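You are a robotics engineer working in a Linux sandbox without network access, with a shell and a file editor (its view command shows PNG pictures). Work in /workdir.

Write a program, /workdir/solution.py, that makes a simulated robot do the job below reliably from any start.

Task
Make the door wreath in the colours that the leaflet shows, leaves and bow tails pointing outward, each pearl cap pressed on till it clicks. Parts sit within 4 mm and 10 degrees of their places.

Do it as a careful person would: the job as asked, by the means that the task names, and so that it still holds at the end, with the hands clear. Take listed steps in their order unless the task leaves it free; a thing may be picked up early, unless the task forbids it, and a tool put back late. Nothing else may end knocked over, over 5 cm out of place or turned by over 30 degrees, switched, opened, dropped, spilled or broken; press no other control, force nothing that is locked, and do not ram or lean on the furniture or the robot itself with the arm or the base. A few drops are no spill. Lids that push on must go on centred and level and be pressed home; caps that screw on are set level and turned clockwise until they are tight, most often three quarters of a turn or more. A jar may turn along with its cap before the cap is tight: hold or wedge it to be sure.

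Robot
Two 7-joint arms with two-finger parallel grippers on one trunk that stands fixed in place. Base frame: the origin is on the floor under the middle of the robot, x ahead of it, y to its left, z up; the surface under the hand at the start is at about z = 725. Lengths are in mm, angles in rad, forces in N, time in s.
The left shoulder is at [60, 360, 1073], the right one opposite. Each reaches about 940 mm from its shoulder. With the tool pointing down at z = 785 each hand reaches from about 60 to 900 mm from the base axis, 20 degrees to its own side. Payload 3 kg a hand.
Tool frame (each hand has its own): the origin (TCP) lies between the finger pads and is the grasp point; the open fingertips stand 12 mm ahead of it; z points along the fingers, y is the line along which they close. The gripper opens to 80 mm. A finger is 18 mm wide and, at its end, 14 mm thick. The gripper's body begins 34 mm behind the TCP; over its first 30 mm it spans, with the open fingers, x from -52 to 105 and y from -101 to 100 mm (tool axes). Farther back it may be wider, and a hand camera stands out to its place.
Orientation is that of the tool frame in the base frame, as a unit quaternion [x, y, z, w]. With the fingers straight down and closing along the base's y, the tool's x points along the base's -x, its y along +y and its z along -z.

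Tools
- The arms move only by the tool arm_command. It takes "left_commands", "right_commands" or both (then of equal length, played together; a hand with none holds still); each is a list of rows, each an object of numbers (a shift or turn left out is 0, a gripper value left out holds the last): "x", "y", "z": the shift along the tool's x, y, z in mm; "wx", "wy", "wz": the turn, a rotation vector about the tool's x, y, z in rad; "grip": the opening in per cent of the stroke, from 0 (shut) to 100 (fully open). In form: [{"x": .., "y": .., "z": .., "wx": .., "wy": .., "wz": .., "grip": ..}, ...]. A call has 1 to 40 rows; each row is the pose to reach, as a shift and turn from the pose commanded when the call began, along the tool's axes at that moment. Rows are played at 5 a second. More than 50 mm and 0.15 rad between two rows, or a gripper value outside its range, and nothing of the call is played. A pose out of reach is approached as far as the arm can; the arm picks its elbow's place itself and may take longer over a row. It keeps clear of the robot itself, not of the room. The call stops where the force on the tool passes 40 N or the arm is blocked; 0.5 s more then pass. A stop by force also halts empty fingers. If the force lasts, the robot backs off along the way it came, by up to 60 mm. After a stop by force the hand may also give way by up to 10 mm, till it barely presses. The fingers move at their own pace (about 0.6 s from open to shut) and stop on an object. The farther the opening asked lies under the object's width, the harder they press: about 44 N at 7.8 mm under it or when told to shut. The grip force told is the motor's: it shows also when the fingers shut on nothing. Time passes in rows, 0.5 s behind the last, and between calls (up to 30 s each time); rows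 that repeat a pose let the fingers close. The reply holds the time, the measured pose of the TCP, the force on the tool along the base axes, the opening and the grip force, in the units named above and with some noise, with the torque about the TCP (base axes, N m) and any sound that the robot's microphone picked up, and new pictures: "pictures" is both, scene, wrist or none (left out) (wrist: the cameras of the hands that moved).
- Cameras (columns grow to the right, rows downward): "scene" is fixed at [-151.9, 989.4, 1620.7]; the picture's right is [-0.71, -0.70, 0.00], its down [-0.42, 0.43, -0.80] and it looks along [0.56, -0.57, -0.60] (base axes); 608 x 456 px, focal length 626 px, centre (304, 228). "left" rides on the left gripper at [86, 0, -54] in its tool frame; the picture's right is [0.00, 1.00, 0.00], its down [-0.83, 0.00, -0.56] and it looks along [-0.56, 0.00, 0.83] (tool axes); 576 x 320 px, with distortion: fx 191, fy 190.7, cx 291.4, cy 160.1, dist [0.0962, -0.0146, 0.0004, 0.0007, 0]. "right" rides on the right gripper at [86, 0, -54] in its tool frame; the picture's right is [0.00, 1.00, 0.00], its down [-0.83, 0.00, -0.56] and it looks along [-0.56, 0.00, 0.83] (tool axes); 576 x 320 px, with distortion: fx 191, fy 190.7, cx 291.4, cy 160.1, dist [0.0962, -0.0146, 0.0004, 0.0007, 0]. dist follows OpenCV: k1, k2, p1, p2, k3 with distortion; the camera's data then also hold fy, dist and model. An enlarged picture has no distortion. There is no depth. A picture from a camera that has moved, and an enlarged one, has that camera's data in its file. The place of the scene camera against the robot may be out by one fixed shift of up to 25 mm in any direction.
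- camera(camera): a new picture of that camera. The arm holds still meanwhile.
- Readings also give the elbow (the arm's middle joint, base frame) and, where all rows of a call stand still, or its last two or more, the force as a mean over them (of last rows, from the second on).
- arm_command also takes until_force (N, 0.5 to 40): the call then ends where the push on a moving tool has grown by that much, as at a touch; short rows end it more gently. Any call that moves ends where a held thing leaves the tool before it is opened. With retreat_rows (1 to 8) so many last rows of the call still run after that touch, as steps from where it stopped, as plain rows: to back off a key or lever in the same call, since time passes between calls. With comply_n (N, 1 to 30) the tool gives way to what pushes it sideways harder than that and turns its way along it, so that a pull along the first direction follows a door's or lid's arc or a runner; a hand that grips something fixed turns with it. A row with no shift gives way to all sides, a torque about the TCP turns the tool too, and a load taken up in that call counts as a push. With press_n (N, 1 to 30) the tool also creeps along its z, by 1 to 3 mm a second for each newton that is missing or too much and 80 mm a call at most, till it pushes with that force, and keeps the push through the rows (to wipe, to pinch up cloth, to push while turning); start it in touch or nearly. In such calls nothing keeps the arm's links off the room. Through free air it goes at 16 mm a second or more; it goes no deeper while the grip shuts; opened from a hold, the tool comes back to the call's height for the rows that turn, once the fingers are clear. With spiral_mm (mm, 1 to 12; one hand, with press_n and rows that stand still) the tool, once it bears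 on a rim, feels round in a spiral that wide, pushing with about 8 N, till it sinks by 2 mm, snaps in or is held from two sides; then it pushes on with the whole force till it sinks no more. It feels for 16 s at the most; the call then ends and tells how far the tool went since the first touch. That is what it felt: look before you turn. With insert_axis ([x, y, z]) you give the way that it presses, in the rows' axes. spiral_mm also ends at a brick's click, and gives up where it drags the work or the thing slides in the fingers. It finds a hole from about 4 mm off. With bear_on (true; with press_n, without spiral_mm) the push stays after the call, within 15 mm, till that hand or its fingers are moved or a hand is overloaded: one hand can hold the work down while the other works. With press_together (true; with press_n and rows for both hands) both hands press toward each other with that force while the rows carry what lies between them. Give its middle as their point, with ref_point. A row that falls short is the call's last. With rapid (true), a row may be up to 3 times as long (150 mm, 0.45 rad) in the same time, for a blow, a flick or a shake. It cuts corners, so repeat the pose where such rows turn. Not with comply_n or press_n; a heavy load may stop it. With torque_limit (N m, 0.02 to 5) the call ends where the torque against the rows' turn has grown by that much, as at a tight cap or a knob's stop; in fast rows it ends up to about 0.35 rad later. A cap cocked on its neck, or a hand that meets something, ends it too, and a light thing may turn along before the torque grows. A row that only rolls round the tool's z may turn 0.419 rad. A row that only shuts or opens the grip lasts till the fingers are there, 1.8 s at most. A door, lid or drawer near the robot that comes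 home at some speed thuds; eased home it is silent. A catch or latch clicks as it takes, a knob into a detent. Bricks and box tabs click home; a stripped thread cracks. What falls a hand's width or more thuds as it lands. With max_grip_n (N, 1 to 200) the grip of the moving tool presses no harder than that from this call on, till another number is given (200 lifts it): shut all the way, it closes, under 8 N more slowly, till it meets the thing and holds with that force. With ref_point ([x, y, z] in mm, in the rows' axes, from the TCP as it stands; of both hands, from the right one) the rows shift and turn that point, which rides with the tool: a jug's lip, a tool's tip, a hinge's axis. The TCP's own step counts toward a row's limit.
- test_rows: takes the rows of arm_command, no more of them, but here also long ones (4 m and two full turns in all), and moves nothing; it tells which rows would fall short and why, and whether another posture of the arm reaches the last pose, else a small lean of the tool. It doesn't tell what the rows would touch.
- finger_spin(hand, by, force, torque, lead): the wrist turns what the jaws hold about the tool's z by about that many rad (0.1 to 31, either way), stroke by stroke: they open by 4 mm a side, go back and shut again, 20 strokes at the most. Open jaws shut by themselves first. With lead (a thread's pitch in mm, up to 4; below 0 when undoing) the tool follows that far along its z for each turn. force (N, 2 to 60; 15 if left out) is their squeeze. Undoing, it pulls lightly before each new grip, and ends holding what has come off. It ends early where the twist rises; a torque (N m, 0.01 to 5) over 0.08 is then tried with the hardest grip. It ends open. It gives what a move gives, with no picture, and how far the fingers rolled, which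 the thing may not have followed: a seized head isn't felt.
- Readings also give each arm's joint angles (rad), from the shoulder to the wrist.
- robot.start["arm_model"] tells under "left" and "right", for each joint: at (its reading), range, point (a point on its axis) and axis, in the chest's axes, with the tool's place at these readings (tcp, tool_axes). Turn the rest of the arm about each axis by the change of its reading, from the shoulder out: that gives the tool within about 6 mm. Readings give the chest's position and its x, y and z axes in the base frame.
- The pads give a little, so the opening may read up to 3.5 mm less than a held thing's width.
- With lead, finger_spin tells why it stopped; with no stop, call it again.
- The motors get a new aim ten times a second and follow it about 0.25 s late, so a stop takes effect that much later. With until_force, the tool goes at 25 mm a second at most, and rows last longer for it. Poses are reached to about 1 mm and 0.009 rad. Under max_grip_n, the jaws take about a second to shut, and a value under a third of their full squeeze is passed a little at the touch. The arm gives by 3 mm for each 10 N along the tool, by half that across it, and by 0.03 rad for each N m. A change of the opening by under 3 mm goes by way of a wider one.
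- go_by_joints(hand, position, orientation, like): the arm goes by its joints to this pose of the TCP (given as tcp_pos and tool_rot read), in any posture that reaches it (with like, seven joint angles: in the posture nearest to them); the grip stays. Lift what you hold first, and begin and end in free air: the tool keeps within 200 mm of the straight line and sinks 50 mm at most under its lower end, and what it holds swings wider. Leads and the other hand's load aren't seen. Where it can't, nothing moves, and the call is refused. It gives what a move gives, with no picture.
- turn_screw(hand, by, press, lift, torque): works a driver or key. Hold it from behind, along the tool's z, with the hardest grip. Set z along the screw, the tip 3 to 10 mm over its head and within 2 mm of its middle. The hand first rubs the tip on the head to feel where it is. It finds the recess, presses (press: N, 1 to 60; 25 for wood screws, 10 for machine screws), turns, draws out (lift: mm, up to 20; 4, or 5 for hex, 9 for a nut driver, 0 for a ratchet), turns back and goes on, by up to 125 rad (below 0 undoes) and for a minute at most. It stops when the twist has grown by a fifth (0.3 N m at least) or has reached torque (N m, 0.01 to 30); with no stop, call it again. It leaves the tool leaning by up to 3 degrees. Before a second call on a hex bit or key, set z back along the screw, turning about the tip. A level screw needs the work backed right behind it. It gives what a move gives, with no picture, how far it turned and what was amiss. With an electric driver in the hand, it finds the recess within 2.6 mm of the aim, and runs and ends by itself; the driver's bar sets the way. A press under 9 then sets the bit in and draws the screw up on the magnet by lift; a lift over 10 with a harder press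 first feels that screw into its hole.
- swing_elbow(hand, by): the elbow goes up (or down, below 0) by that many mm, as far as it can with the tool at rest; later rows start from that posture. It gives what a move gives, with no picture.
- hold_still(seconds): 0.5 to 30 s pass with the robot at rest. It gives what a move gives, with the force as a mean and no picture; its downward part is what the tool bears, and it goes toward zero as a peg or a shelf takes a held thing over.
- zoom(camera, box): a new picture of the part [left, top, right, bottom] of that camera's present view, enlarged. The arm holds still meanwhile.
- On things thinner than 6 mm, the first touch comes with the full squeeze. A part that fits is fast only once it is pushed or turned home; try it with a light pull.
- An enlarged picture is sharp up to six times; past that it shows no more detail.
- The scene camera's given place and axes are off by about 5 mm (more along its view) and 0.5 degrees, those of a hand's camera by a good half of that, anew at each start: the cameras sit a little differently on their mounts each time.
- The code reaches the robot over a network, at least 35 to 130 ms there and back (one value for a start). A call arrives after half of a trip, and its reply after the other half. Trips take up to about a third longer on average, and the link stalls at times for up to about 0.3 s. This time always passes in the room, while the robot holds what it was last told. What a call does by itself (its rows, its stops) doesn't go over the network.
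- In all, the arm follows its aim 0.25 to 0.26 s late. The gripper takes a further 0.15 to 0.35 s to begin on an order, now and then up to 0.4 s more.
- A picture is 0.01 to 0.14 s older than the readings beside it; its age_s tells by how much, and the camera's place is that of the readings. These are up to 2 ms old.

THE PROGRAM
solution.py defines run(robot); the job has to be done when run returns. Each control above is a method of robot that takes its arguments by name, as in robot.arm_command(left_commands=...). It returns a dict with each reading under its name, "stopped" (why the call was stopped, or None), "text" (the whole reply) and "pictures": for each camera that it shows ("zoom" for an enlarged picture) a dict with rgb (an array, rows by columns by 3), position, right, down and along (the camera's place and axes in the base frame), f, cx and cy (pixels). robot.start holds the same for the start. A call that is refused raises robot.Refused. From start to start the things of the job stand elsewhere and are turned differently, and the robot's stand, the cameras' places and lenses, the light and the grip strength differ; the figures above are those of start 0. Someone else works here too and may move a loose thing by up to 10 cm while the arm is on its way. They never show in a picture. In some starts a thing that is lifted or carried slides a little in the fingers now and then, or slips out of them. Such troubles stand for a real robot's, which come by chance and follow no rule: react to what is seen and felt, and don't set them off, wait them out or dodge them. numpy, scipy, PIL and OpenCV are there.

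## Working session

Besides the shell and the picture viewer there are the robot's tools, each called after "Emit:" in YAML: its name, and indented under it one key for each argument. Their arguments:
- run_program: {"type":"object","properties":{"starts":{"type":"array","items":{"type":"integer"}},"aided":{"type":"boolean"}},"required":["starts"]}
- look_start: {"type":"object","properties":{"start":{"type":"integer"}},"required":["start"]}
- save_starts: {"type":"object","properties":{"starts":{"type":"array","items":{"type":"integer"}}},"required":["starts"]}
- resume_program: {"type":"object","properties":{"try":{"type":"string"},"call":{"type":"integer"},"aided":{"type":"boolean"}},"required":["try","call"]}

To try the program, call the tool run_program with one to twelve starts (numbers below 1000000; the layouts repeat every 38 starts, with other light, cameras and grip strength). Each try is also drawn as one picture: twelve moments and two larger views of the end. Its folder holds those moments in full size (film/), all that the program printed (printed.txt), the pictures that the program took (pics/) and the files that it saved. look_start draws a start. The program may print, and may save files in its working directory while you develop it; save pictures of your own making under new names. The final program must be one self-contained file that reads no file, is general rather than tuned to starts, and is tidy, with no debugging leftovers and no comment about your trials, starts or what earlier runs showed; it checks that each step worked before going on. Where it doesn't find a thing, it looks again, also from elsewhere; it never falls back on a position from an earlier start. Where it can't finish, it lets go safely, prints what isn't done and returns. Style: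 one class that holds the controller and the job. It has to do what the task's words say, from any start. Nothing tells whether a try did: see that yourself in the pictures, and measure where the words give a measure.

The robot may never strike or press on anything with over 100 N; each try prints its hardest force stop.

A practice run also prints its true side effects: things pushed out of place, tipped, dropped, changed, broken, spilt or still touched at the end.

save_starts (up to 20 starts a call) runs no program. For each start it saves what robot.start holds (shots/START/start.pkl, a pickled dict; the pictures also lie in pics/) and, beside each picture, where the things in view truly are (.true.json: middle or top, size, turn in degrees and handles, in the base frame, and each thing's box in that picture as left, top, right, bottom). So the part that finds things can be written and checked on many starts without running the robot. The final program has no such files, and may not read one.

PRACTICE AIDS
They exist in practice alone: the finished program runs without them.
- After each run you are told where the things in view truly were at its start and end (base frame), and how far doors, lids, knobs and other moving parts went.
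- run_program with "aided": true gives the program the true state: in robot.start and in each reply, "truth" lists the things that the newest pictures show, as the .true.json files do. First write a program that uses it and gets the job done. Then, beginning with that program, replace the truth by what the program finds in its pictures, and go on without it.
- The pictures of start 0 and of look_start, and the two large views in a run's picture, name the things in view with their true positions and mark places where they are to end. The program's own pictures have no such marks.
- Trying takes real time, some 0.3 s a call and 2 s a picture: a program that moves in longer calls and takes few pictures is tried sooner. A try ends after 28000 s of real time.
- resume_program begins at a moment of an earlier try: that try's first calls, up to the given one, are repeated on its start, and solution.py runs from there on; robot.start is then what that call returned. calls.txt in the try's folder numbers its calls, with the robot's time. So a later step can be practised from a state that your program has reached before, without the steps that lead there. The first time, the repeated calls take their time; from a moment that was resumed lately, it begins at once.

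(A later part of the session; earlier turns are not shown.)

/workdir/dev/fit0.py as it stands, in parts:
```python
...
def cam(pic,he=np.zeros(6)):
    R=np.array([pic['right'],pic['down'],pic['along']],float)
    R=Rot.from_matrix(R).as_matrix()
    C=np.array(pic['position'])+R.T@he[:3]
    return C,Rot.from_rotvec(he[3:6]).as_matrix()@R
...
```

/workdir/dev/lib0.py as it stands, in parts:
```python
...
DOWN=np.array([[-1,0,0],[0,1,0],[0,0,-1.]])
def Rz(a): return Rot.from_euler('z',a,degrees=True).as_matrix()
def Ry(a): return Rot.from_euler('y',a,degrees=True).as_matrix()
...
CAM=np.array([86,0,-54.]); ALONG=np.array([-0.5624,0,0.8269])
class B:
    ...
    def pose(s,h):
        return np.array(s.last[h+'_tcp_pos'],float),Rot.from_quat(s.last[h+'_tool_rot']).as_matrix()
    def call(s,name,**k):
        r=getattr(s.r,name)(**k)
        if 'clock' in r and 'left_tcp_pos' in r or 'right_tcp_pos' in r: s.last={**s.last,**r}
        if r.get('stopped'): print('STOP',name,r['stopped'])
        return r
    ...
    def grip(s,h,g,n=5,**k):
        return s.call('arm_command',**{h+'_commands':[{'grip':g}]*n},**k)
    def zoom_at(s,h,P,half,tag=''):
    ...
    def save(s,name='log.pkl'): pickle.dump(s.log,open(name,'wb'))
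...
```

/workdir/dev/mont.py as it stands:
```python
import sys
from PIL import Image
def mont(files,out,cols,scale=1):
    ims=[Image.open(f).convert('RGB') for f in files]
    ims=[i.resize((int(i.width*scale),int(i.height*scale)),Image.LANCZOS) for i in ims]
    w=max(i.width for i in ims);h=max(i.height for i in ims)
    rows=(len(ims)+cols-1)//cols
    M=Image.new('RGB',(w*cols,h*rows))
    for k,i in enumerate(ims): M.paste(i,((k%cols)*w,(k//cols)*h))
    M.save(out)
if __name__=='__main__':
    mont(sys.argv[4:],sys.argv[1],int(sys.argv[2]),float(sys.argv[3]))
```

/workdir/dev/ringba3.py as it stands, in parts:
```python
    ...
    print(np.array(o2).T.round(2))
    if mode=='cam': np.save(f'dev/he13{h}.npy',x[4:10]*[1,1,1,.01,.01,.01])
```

View /workdir/dev/m1.png

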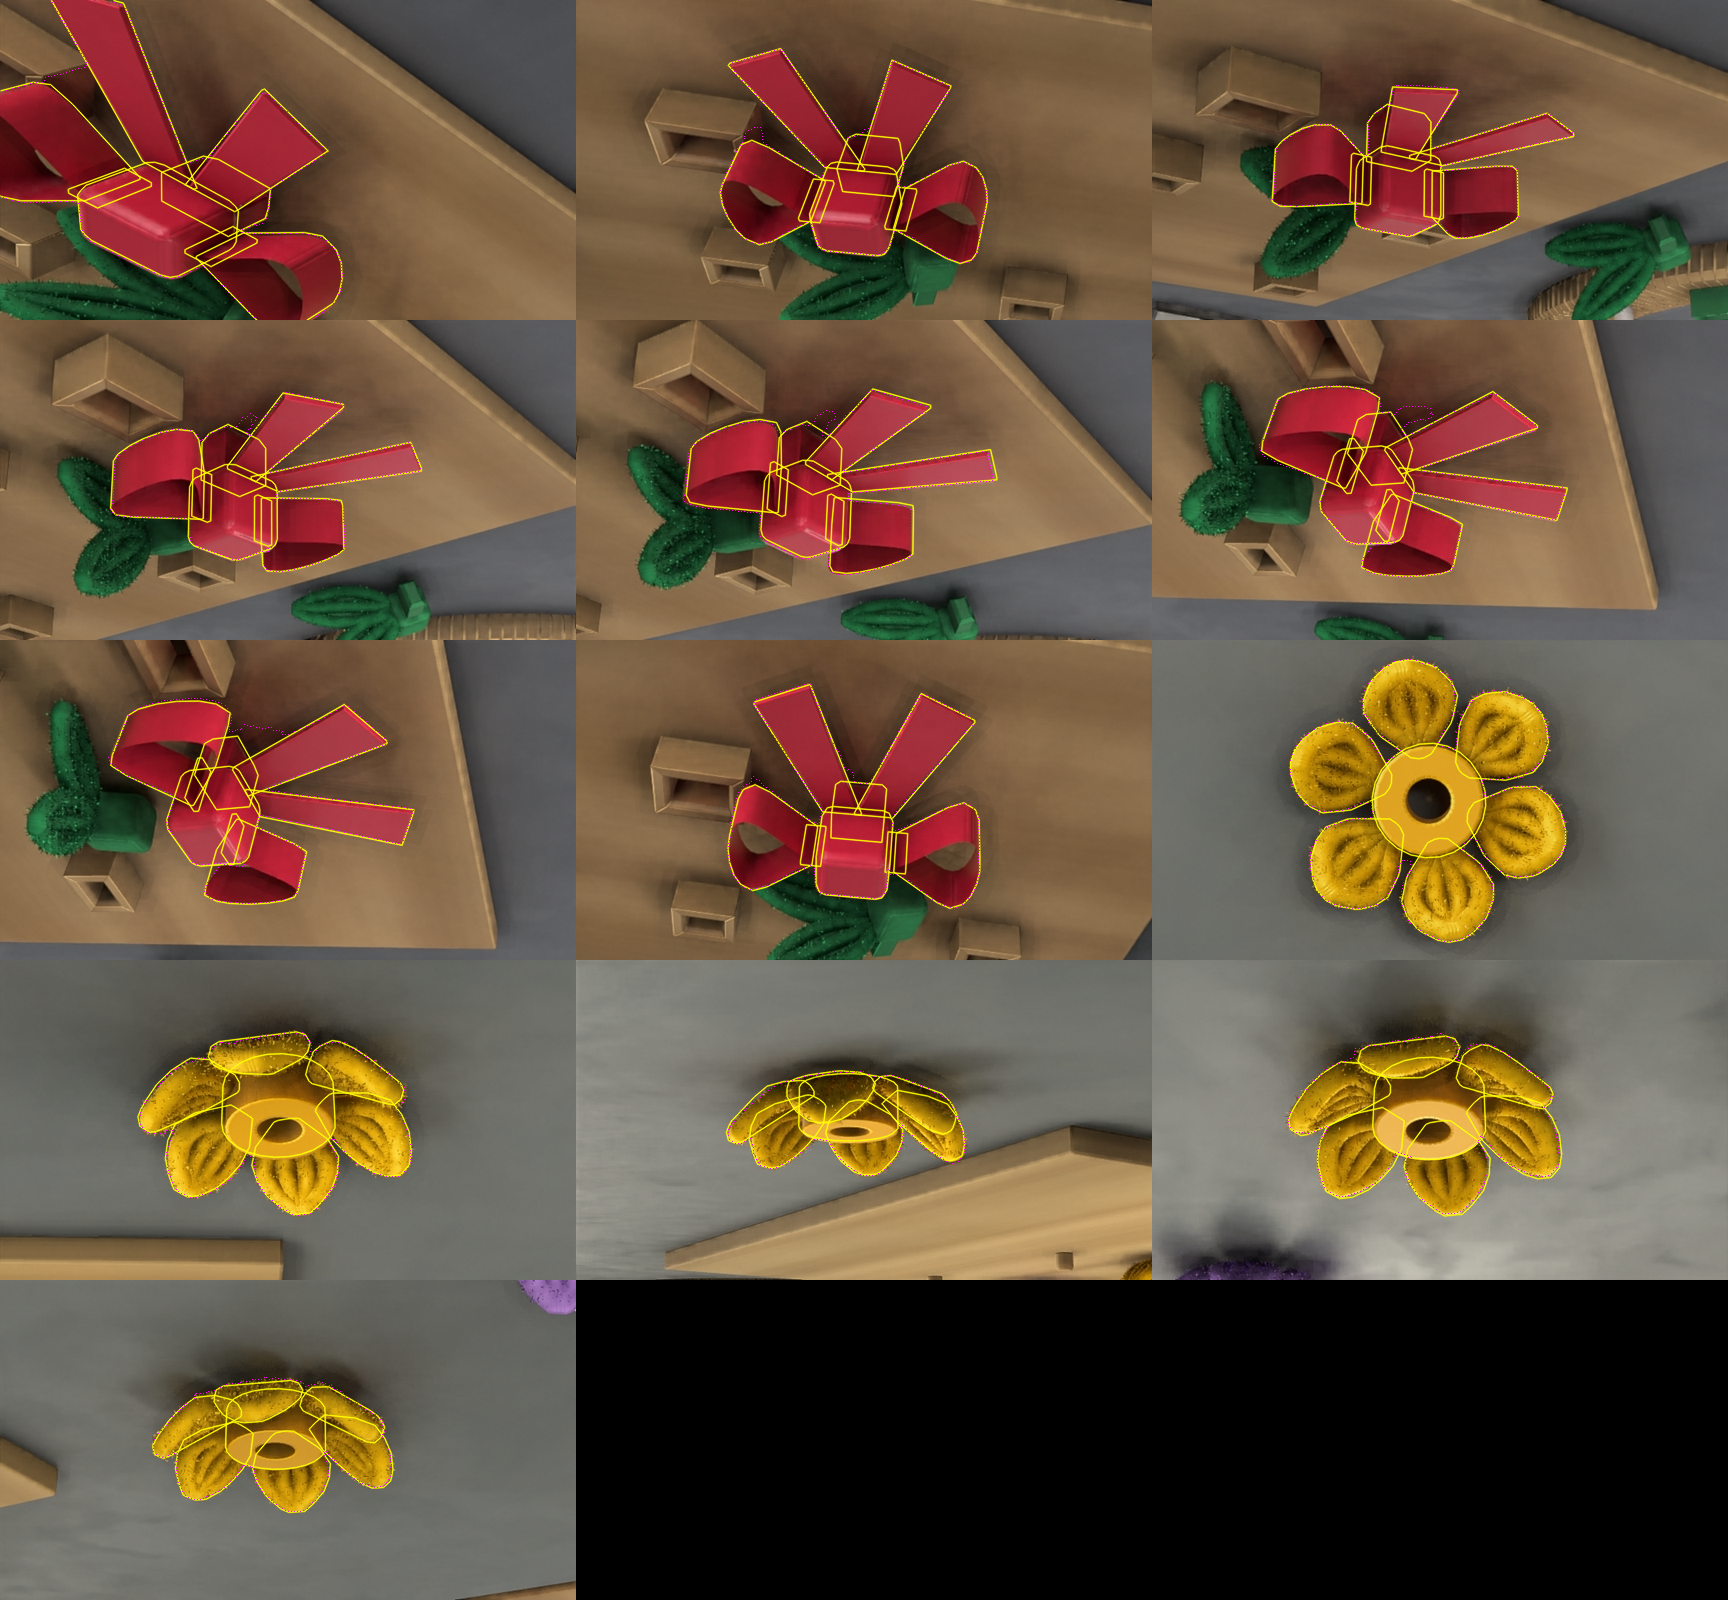

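```bash
cd /workdir; cat > dev/lib1.py <<'E'
def skew(a): return np.array([[0,-a[2],a[1]],[a[2],0,-a[0]],[-a[1],a[0],0]])
def fkb(m,chest,q):
    n=len(q);R=np.tile(np.eye(3),(n,1,1));t=np.tile(np.array(chest,float),(n,1));A=[];Pp=[]
    for j in range(7):
        a=np.array(m['axis'][j]);a=a/np.linalg.norm(a);p=np.array(m['point'][j]);K=skew(a);d=(q[:,j]-m['at'][j])[:,None,None]
        A.append(R@a);Pp.append(R@p+t)
        R=R@(np.eye(3)+np.sin(d)*K+(1-np.cos(d))*(K@K));t=Pp[-1]-R@p
    return R@m['tcp']+t,R@np.array(m['tool_axes']).T,np.stack(A,1),np.stack(Pp,1)
def ik(s,h,P,R):
    m=s.r.start['arm_model'][h];ch=s.r.start['chest position'];sg=1 if h=='left' else -1
    P=np.atleast_2d(P).astype(float);R=R.reshape(-1,3,3);n=len(P);lo,hi=np.array(m['range']).T
    W=P-207*R[:,:,2];head=np.arctan2(W[:,1]-360*sg,W[:,0]-60)
    az=np.arctan2(R[:,0,1]*-1-R[:,1,0],R[:,1,1]-R[:,0,0])
    q=np.tile([0,.4,0,2.,0,.9,0],(n,1));q[:,0]=-sg*head;q[:,6]=(sg*(az-head)+.785+np.pi)%(2*np.pi)-np.pi-.785
    q=np.clip(q,lo+.1,hi-.1)
    for it in range(40):
        p,Rr,A,Pp=fkb(m,ch,q)
        e=np.c_[(P-p)/300,Rot.from_matrix(R@Rr.transpose(0,2,1)).as_rotvec()]
        J=np.concatenate([np.cross(A,p[:,None]-Pp)/300,A],2).transpose(0,2,1)
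        Ji=J.transpose(0,2,1)@np.linalg.inv(J@J.transpose(0,2,1)+np.eye(6)*2e-3)
        g=np.clip(lo+.5-q,0,None)-np.clip(q-hi+.5,0,None);g[:,2]-=.3*q[:,2];g*=(it<30)
        d=(Ji@e[...,None])[...,0]+g-(Ji@J@g[...,None])[...,0]
        d/=np.maximum(1,abs(d).max(1)/.4)[:,None]
        q=np.clip(q+d,lo+.05,hi-.05);q[:,3]=np.maximum(q[:,3],.55)
    return q,np.linalg.norm(e,axis=1)*300
def go(s,h,p,R):
    q,e=ik(s,h,p,R)
    if e[0]>2: print('no ik',h,p,e); return None
    t=s.last['clock']
    try: r=s.call('go_by_joints',hand=h,position=[float(v) for v in p],orientation=[float(v) for v in Rot.from_matrix(R).as_quat()],like=[float(v) for v in q[0]])
    except s.r.Refused as ex: print('refused',ex); return None
    p1,R1=s.pose(h)
    print('go',h,np.round(p),(p1-p).round(1),np.degrees(Rot.from_matrix(R1@R.T).as_rotvec()).round(1),(np.array(s.last[h+'_joint angles'])-q[0]).round(2),round(r['clock']-t,1))
    return r
def look2(s,h,P,az,el,dist,half,tag='',tilt=0):
    R=Rz(az)@Ry(-tilt)@DOWN
    c=np.array(P)-dist*(Rz(az)@Ry(el)@[1,0,0])
    if go(s,h,c-R@CAM,R) is None: return
    s.call('hold_still',seconds=.5)
    return s.zoom_at(h,P,half,tag)
B.go=go;B.look2=look2
E
cat dev/lib0.py dev/lib1.py - > solution.py <<'E'
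def run(robot):
    b=B(robot); np.set_printoptions(suppress=True,precision=2,linewidth=200)
    print(b.go('left',(450,400,1000),DOWN)['text'])
    for g,az in ((100,0),(100,90),(20,0),(20,45),(20,90)):
        b.go('right',(500,-120,900),Rz(az)@DOWN); b.grip('right',g)
        p,R=b.pose('right')
        b.look2('left',p+[0,0,10],-90,2,330,45,'grip',tilt=45); b.log[-1]['other']=b.pose('right'),b.last['right_grip_width']
        if g==100: b.zoom_at('left',p+[0,0,80],130,'grip'); b.log[-1]['other']=b.pose('right'),b.last['right_grip_width']
    b.grip('right',100)
    b.go('right',(380,-520,1020),DOWN)
    for h,y in (('left',560),('left',330),('left',100),('right',-100),('right',-350)):
        if h=='right': b.go('left',(380,520,1020),DOWN)
        for x in (450,680):
            b.go(h,(x,y,950),DOWN);b.call('hold_still',seconds=.5)
            r=b.call('camera',camera=h); b.log.append(dict(tag='survey',h=h,p=b.pose(h)[0],R=b.pose(h)[1],pic=r['pictures'][h]))
    b.save()
E
```

```text
(no output)
```

Emit:
run_program:
  starts: [13]

```text
start 13: the program ran to its end; ended at 77 s after 62 calls; force stops 0; side effects: none; picture: runs/008_start13/film.png
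truly, at the start (base frame, mm): wreath ring middle [658.0, 31.0, 741.0], turned -90.0 degrees; pink blossom middle [778.0, 373.0, 741.0], turned -165.0 degrees; leaf sprig middle [444.0, -95.0, 733.0], turned 33.0 degrees; yellow blossom middle [691.0, 351.0, 741.0], turned 7.0 degrees; leaf sprig middle [767.0, -439.0, 740.0], turned 32.0 degrees; purple blossom middle [693.0, 251.0, 741.0], turned -178.0 degrees; leaf sprig middle [632.0, -259.0, 748.0], turned -90.0 degrees; purple blossom middle [368.0, 416.0, 733.0], turned -64.0 degrees; leaf sprig middle [620.0, -132.0, 740.0], turned 150.0 degrees; yellow blossom middle [460.0, 473.0, 733.0], turned -109.0 degrees; leaf sprig middle [647.0, -373.0, 741.0], turned 128.0 degrees; pink blossom middle [395.0, 123.0, 733.0], turned -74.0 degrees; leaf sprig middle [818.0, -291.0, 740.0], turned 84.0 degrees; ribbon bow middle [576.0, -268.0, 748.0], turned -77.0 degrees; pearl cap middle [364.0, 211.0, 734.0], turned 52.0 degrees; pearl cap middle [676.0, 439.0, 742.0], turned 73.0 degrees
truly, at the end (base frame, mm): wreath ring middle [658.0, 31.0, 741.0], turned -90.0 degrees; pink blossom middle [778.0, 373.0, 741.0], turned -165.0 degrees; leaf sprig middle [444.0, -95.0, 733.0], turned 33.0 degrees; yellow blossom middle [691.0, 351.0, 741.0], turned 7.0 degrees; leaf sprig middle [767.0, -439.0, 740.0], turned 32.0 degrees; purple blossom middle [693.0, 251.0, 741.0], turned -178.0 degrees; leaf sprig middle [632.0, -259.0, 748.0], turned -90.0 degrees; purple blossom middle [368.0, 416.0, 733.0], turned -64.0 degrees; leaf sprig middle [620.0, -132.0, 740.0], turned 150.0 degrees; yellow blossom middle [460.0, 473.0, 733.0], turned -109.0 degrees; leaf sprig middle [647.0, -373.0, 741.0], turned 128.0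 degrees; pink blossom middle [395.0, 123.0, 733.0], turned -74.0 degrees; leaf sprig middle [818.0, -291.0, 740.0], turned 84.0 degrees; ribbon bow middle [576.0, -268.0, 748.0], turned -77.0 degrees; pearl cap middle [364.0, 211.0, 734.0], turned 52.0 degrees; pearl cap middle [676.0, 439.0, 742.0], turned 73.0 degrees
, -0.0, 1073.1]
chest axes: [[1.0, 0.0002, 0.0001], [-0.0002, 1.0, 0.0], [-0.0001, 0.0, 1.0]]
go right [ 500 -120  900] [ 0.  -0.9 -0.2] [0.  0.  0.1] [-0.02 -0.    0.01  0.   -0.   -0.   -0.  ] 2.3
go left [500. 111. 944.] [-0.6 -0.3  0.2] [ 0.1 -0.2 -0. ] [-0.05 -0.    0.05  0.    0.   -0.01 -0.  ] 3.6
go right [ 500 -120  900] [ 0.3 -0.1  0.2] [ 0.   0.2 -0.1] [-0.07  0.    0.07 -0.   -0.02  0.01  0.01] 3.0
go left [500. 111. 944.] [-0.3  0.2  0.4] [ 0.1 -0.1  0.1] [-0.05 -0.    0.05  0.    0.   -0.01  0.  ] 0.8
go right [ 500 -120  900] [0.1 0.  0.4] [ 0.1 -0.1  0. ] [ 0.04 -0.   -0.04  0.    0.01 -0.   -0.01] 3.0
go left [500. 111. 945.] [-0.2 -0.   0.3] [ 0.1 -0.1  0.1] [-0.05 -0.    0.05  0.    0.   -0.01  0.  ] 0.8
go right [ 500 -120  900] [0.2 0.2 0.1] [0.1 0.  0.2] [-0.03  0.    0.03 -0.   -0.   -0.   -0.  ] 1.9
go left [500. 111. 944.] [-0.1 -0.2  0.6] [ 0.1 -0.1  0.1] [-0.05 -0.    0.05  0.    0.   -0.01  0.  ] 0.8
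go right [ 500 -120  900] [0.2 0.  0.1] [0.1 0.2 0. ] [-0.02  0.    0.02 -0.    0.    0.   -0.  ] 1.8
go left [500. 111. 944.] [-0.4  0.1  0.4] [ 0.1 -0.1  0.1] [-0.05 -0.    0.05  0.   -0.   -0.01  0.  ] 0.8
go right [ 380 -520 1020] [-0.4 -0.4 -0.1] [ 0.  -0.3 -0.1] [ 0.02 -0.   -0.02  0.   -0.01 -0.    0.01] 2.3
go left [450 560 950] [-0.4  0.1  0.5] [-0.2 -0.2  0. ] [ 0.06 -0.   -0.06  0.   -0.01  0.    0.  ] 3.1
go left [680 560 950] [-0.1 -0.2  0.2] [0.1 0.1 0. ] [ 0. -0. -0. -0. -0.  0.  0.] 2.2
go left [450 330 950] [-0.1  0.3  0.1] [ 0.1 -0.1  0. ] [-0.03 -0.    0.03  0.    0.01 -0.   -0.  ] 2.3
go left [680 330 950] [0.3 0.3 0.1] [0.1 0.1 0. ] [-0.02  0.    0.02 -0.   -0.01  0.    0.01] 2.1
go left [450 100 950] [-0.5  0.5 -0.3] [ 0.1 -0.1  0. ] [-0.06 -0.    0.06  0.    0.   -0.   -0.  ] 1.9
go left [680 100 950] [ 0.8 -0.1 -0.1] [0.1 0.1 0. ] [ 0.    0.   -0.   -0.01  0.    0.01  0.  ] 2.1
go left [ 380  520 1020] [-0.6  0.   0.2] [ 0.  -0.1  0. ] [ 0.02 -0.   -0.02  0.   -0.01 -0.    0.01] 2.5
go right [ 450 -100  950] [-0.5  0.5 -0.1] [-0.2 -0.2  0.1] [-0.04 -0.    0.04  0.   -0.   -0.    0.  ] 2.6
go right [ 680 -100  950] [-0.1 -0.5  0. ] [-0.1 -0.1  0.1] [ 0.02 -0.   -0.02  0.    0.01 -0.   -0.01] 2.1
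go left [ 380  520 1020] [-0.1 -0.2  0.1] [0.1 0.  0. ] [ 0.02 -0.   -0.02 -0.   -0.01  0.    0.01] 0.9
go right [ 450 -350  950] [-0.4 -0.3 -0.8] [-0.1 -0.3  0. ] [ 0.03 -0.   -0.03  0.01 -0.02 -0.01  0.01] 2.4
go right [ 680 -350  950] [ 0.5 -0.3  0.1] [-0.1 -0.1  0.1] [ 0.03  0.   -0.03 -0.    0.01 -0.   -0.01] 2.2
```

```bash
cd /workdir; head -30 runs/008_start13/printed.txt; ls runs/008_start13/pics/*zoom*.png | xargs python3 dev/mont.py dev/m1.png 3 1.1;  ls runs/008_start13/pics/*.png | tail -10| xargs python3 dev/mont.py dev/m2.png 3 1
```

```text
go left [ 450  400 1000] [-0.7  0.   0.7] [ 0.  -0.1  0.1] [ 0.01 -0.   -0.01  0.   -0.01 -0.    0.  ] 1.9
clock: 1.9
left_tcp_pos: [449.3, 400.0, 1000.7]
left_tool_rot: [-0.001, 1.0, 0.0, 0.001]
left_contact_force: [-0.4, -0.2, -1.0]
left_moment: [0.0, -0.04, 0.02]
left_grip_width: 79.9
left_gripper_force: 0.1
left_joint angles: [-0.089, -0.38, -0.014, 2.667, -0.005, 0.853, -0.098]
left_elbow: [19.8, 357.9, 1397.7]
right_tcp_pos: [567.5, -342.8, 1008.0]
right_tool_rot: [-0.001, 1.0, 0.0, 0.0]
right_contact_force: [-1.1, -0.2, 0.2]
right_moment: [-0.03, 0.0, 0.02]
right_grip_width: 79.9
right_gripper_force: 0.0
right_joint angles: [0.031, -0.04, 0.003, 2.292, 0.0, 0.892, 0.033]
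right_elbow: [130.0, -360.6, 1389.6]
chest position: [-0.1, -0.0, 1073.1]
chest axes: [[1.0, 0.0002, 0.0001], [-0.0002, 1.0, 0.0], [-0.0001, 0.0, 1.0]]
go right [ 500 -120  900] [ 0.  -0.9 -0.2] [0.  0.  0.1] [-0.02 -0.    0.01  0.   -0.   -0.   -0.  ] 2.3
go left [500. 111. 944.] [-0.6 -0.3  0.2] [ 0.1 -0.2 -0. ] [-0.05 -0.    0.05  0.    0.   -0.01 -0.  ] 3.6
go right [ 500 -120  900] [ 0.3 -0.1  0.2] [ 0.   0.2 -0.1] [-0.07  0.    0.07 -0.   -0.02  0.01  0.01] 3.0
go left [500. 111. 944.] [-0.3  0.2  0.4] [ 0.1 -0.1  0.1] [-0.05 -0.    0.05  0.    0.   -0.01  0.  ] 0.8
go right [ 500 -120  900] [0.1 0.  0.4] [ 0.1 -0.1  0. ] [ 0.04 -0.   -0.04  0.    0.01 -0.   -0.01] 3.0
go left [500. 111. 945.] [-0.2 -0.   0.3] [ 0.1 -0.1  0.1] [-0.05 -0.    0.05  0.    0.   -0.01  0.  ] 0.8
go right [ 500 -120  900] [0.2 0.2 0.1] [0.1 0.  0.2] [-0.03  0.    0.03 -0.   -0.   -0.   -0.  ] 1.9
go left [500. 111. 944.] [-0.1 -0.2  0.6] [ 0.1 -0.1  0.1] [-0.05 -0.    0.05  0.    0.   -0.01  0.  ] 0.8
go right [ 500 -120  900] [0.2 0.  0.1] [0.1 0.2 0. ] [-0.02  0.    0.02 -0.    0.    0.   -0.  ] 1.8
go left [500. 111. 944.] [-0.4  0.1  0.4] [ 0.1 -0.1  0.1] [-0.05 -0.    0.05  0.   -0.   -0.01  0.  ] 0.8
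```

View /workdir/dev/m1.png

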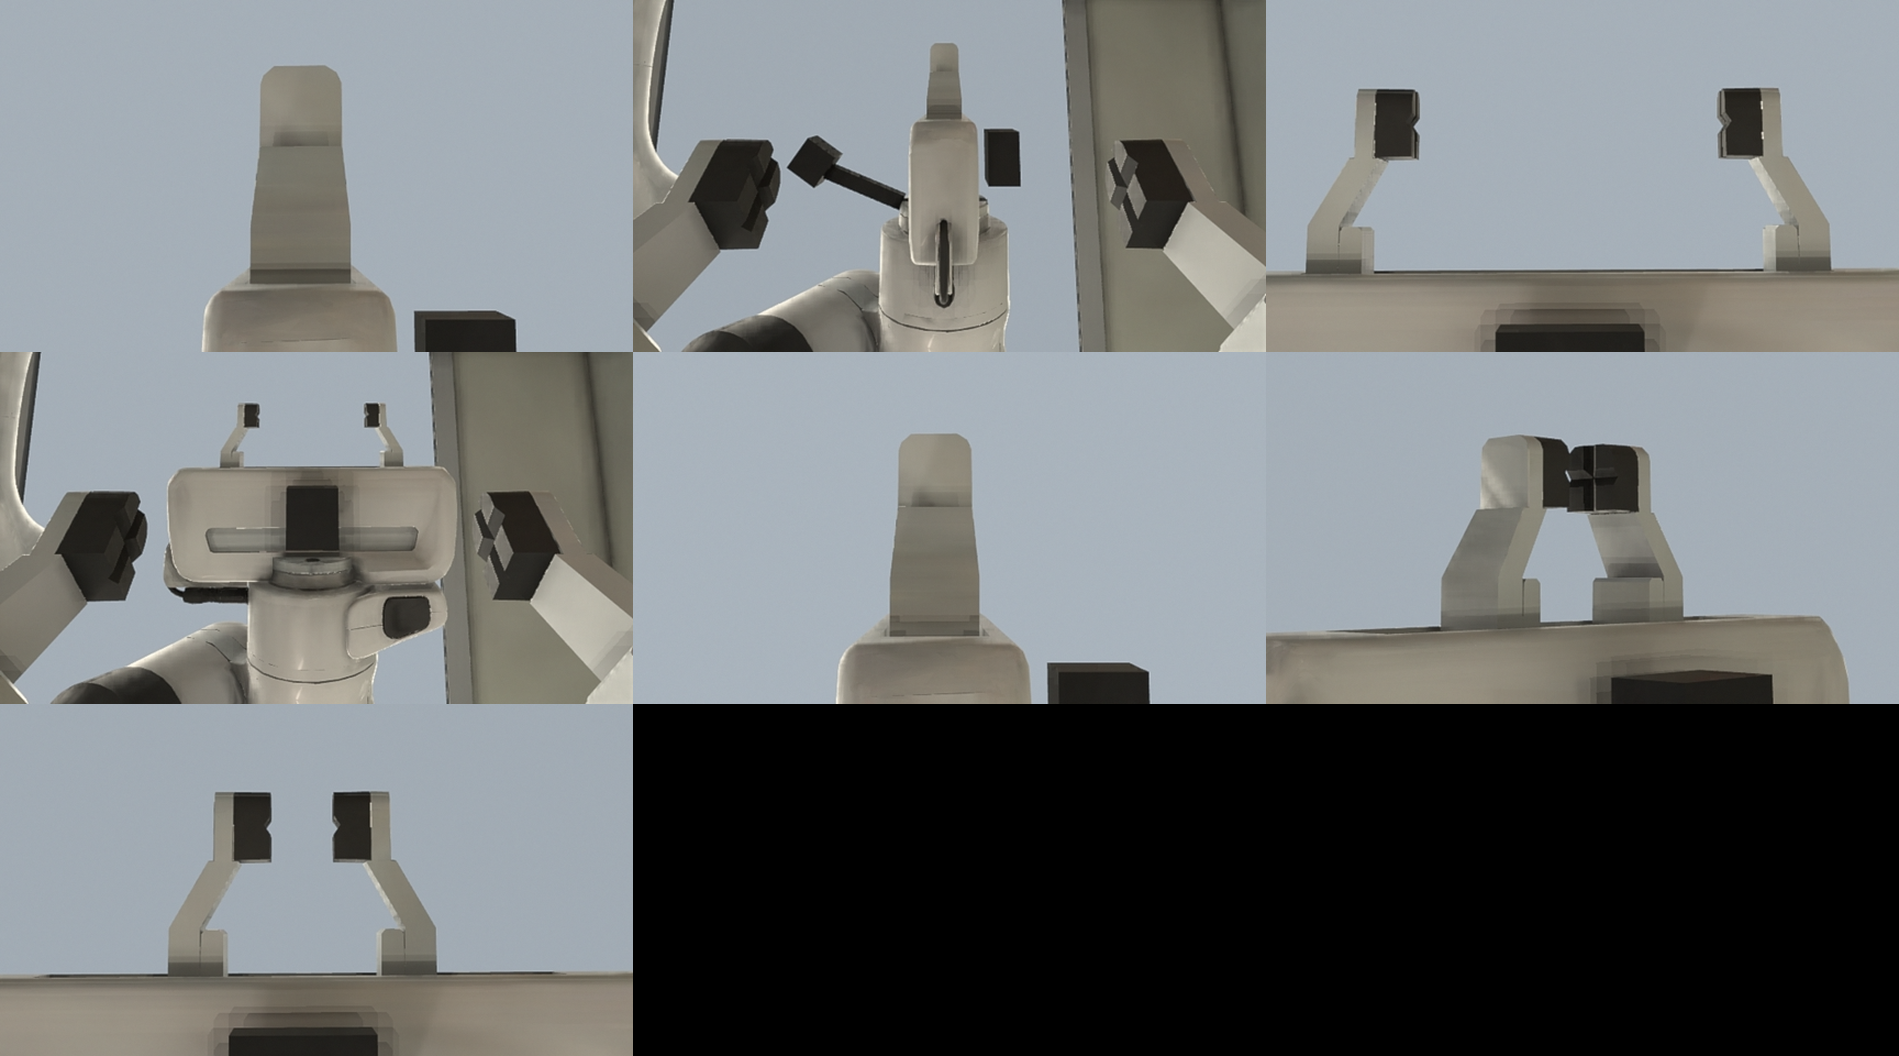

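View /workdir/dev/m2.png

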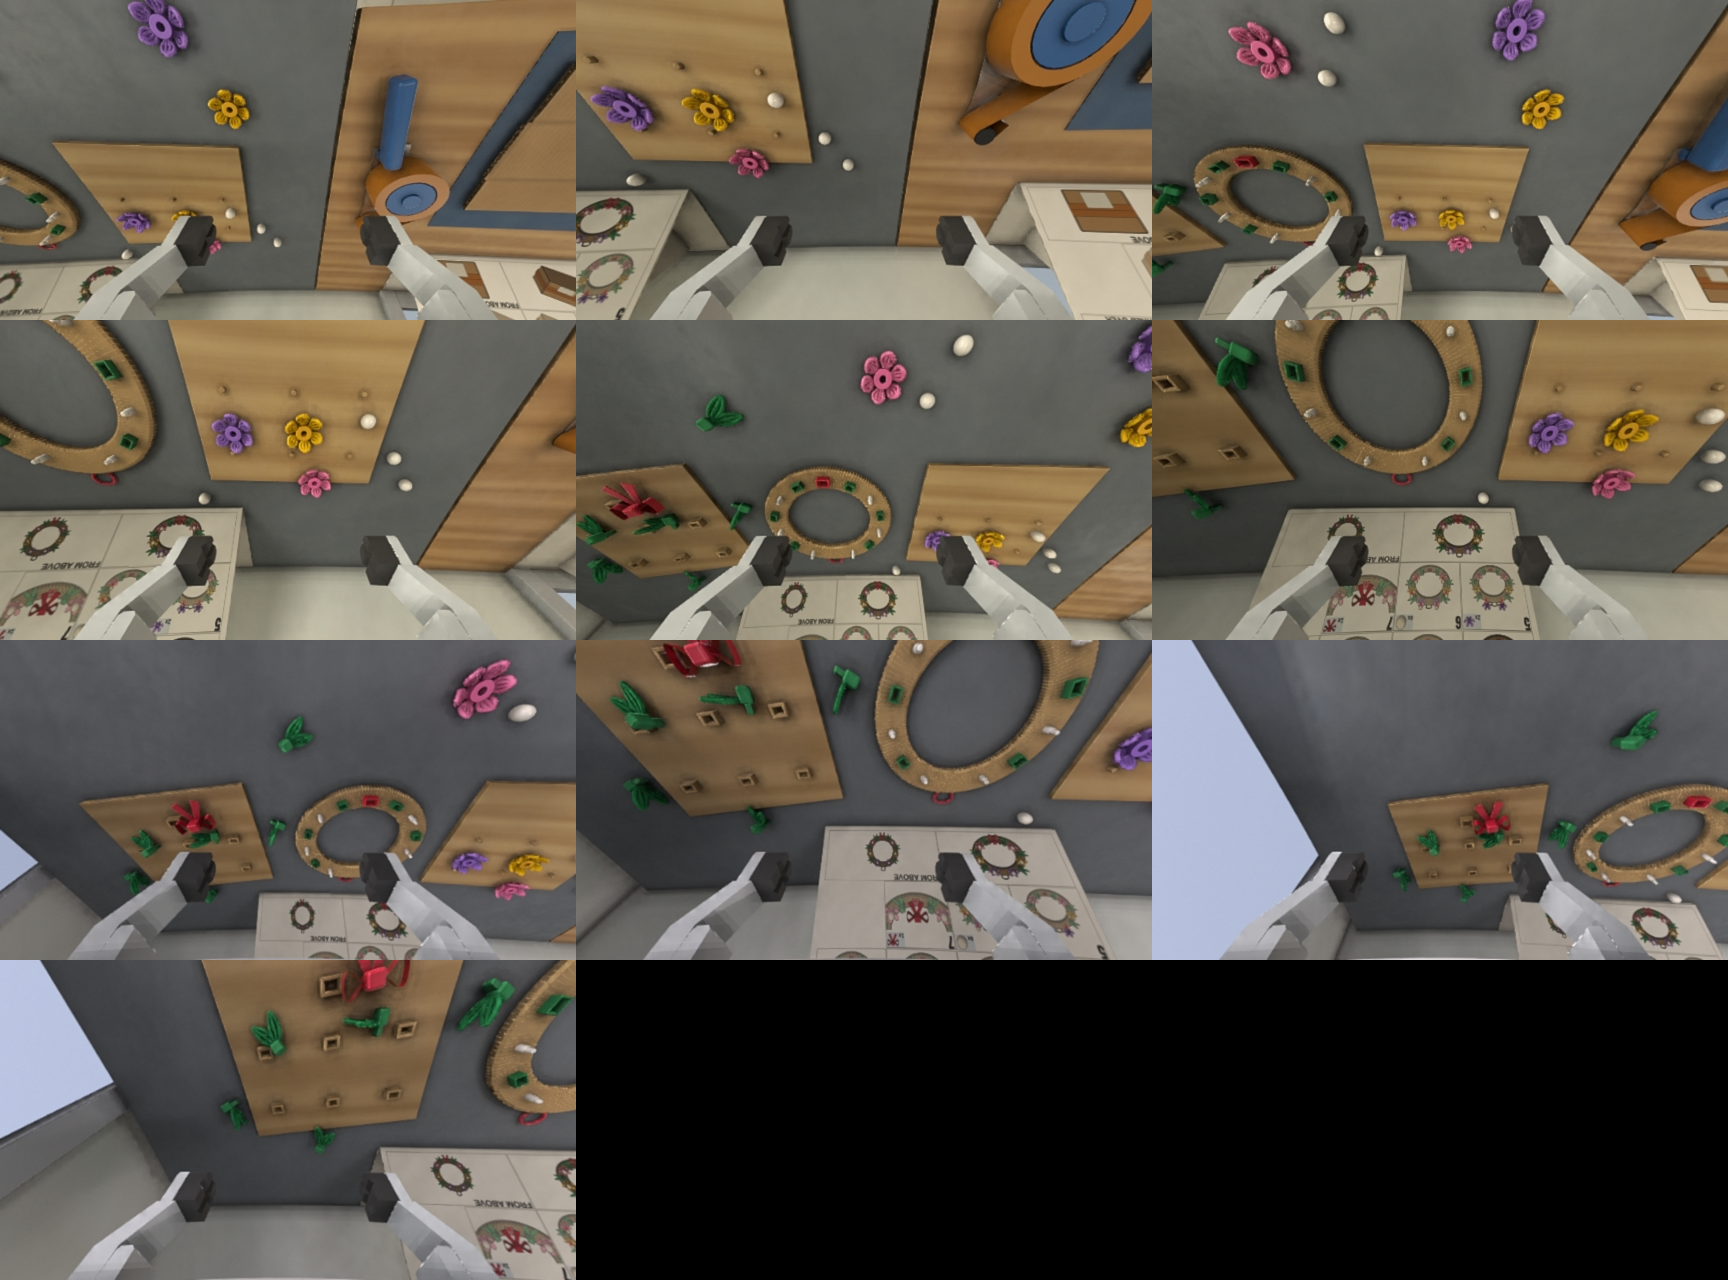

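```bash
cd /workdir; cat > dev/meas.py <<'E'
import sys; sys.path.insert(0,'dev')
from fit0 import *
np.set_printoptions(suppress=True,precision=1)
L=pickle.load(open('runs/008_start13/log.pkl','rb'));he={h:np.load(f'dev/he13{h}.npy') for h in('left','right')}
def back(i,px,axis,val):
    l=L[i];(p,R),w=l['other'];C,Rc=cam(l['pic'],he['left']);z=l['pic']
    for u,v in px:
        d=R.T@Rc.T@[(u/1.1-z['cx'])/z['f'],(v/1.1-z['cy'])/z['f'],1];o=R.T@(C-p)
        print('  ',(u,v),o+d*(val-o[axis])/d[axis],w)
print('side');back(1,[(817-633,136),(788-633,168),(841-633,153),(812-633,189),(905-633,205),(880-633,225),(1008-633,225)],1,8);back(1,[(985-633,129),(1020-633,186)],1,20);back(1,[(910-633,125),(978-633,125),(910-633,260)],1,100)
print('finger side');back(0,[(260,75),(342,75),(258,146),(250,250),(351,250),(300,66)],1,58);back(0,[(203,320),(396,320),(300,290)],1,100)
print('front');back(2,[(1420-1266,90),(1357-1266,90),(1420-1266,158),(1352-1266,158),(1308-1266,228),(1374-1266,228),(1345-1266,226),(1718-1266,90),(1781-1266,90),(1400-1266,271)],0,-9)
print('front wide');back(3,[(167,490-352),(457,490-352),(165,580-352),(447,610-352),(445,590-352),(248,640-352),(375,660-352)],0,-15)
def ortho(l,z,x=(250,1100),y=(-650,900)):
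    X,Y=np.meshgrid(np.arange(x[1],x[0],-1.),np.arange(y[1],y[0],-1.),indexing='ij')
    P=np.stack([X,Y,X*0+z],-1);pic=l['pic'];C,R=cam(pic,he[l['h']]);q=(P-C)@R.T
    a=q[...,0]/q[...,2];b=q[...,1]/q[...,2];r2=a*a+b*b;k1,k2,p1,p2,_=pic['dist'];k=1+k1*r2+k2*r2*r2
    u=(a*k+2*p1*a*b+p2*(r2+2*a*a))*pic['f']+pic['cx']-.5;v=(b*k+p1*(r2+2*b*b)+2*p2*a*b)*pic['fy']+pic['cy']-.5
    ok=(q[...,2]>0)&(r2<3)&(u>0)&(u<575)&(v>0)&(v<210)
    return cv2.remap(pic['rgb'],u.astype(np.float32),v.astype(np.float32),cv2.INTER_LINEAR),np.where(ok,1/np.linalg.norm(P-C,axis=-1),0)
S=[ortho(l,733) for l in L if l['tag']=='survey']
W=np.array([s[1] for s in S]);I=np.array([s[0] for s in S]);k=W.argmax(0)
im=np.take_along_axis(I,k[None,...,None],0)[0].copy();im[W.max(0)==0]=0
for x in range(300,1100,100): cv2.putText(im,str(x),(0,1100-x),0,.5,(255,255,0));im[1100-x,::6]=255
for y in range(-600,900,100): cv2.putText(im,str(y),(900-y,845),0,.5,(255,255,0));im[::6,900-y]=255
cv2.imwrite('dev/m1.png',im[...,::-1])
E
python3 dev/meas.py
```

```text
side
   (184, 136) [ 90.7   8.  -48.2] 79.9
   (155, 168) [109.5   8.  -69.7] 79.9
   (208, 153) [ 73.3   8.  -59.7] 79.9
   (179, 189) [ 92.    8.  -83.6] 79.9
   (272, 205) [ 27.8   8.  -94. ] 79.9
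   (247, 225) [  44.5    8.  -106.8] 79.9
   (375, 225) [ -42.7    8.  -106.9] 79.9
   (352, 129) [-26.8  20.  -42.5] 79.9
   (387, 186) [-49.7  20.  -79.4] 79.9
   (277, 125) [ 18.3 100.  -35.3] 79.9
   (345, 125) [-16.2 100.  -35.2] 79.9
   (277, 260) [ 17.1 100.  -98.4] 79.9
finger side
   (260, 75) [10.  58.   9.7] 79.9
   (342, 75) [-7.8 58.   9.8] 79.9
   (258, 146) [10.2 58.  -5.5] 79.9
   (250, 250) [ 11.7  58.  -27.4] 79.9
   (351, 250) [ -9.6  58.  -27.3] 79.9
   (300, 66) [ 1.3 58.  11.7] 79.9
   (203, 320) [ 18.2 100.  -38.7] 79.9
   (396, 320) [-16.  100.  -38.6] 79.9
   (300, 290) [  1.  100.  -33.5] 79.9
front
   (154, 90) [-9.  38.9 11.5] 79.9
   (91, 90) [-9.  54.9 11.5] 79.9
   (154, 158) [-9.  38.5 -5.7] 79.9
   (86, 158) [-9.  55.6 -5.7] 79.9
   (42, 228) [ -9.  66. -23.] 79.9
   (108, 228) [ -9.   49.6 -23. ] 79.9
   (79, 226) [ -9.   56.8 -22.5] 79.9
   (452, 90) [ -9.  -37.1  11.5] 79.9
   (515, 90) [ -9.  -53.3  11.6] 79.9
   (134, 271) [ -9.   42.8 -33.5] 79.9
front wide
   (167, 138) [-15.  100.7 -48.7] 79.9
   (457, 138) [-15.  -99.8 -49.1] 79.9
   (165, 228) [ -15.    98.4 -106.4] 79.9
   (447, 258) [ -15.   -88.5 -125.8] 79.9
   (445, 238) [ -15.   -87.9 -113.5] 79.9
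   (248, 288) [ -15.    42.4 -143.1] 79.9
   (375, 308) [ -15.   -40.  -155.4] 79.9
```

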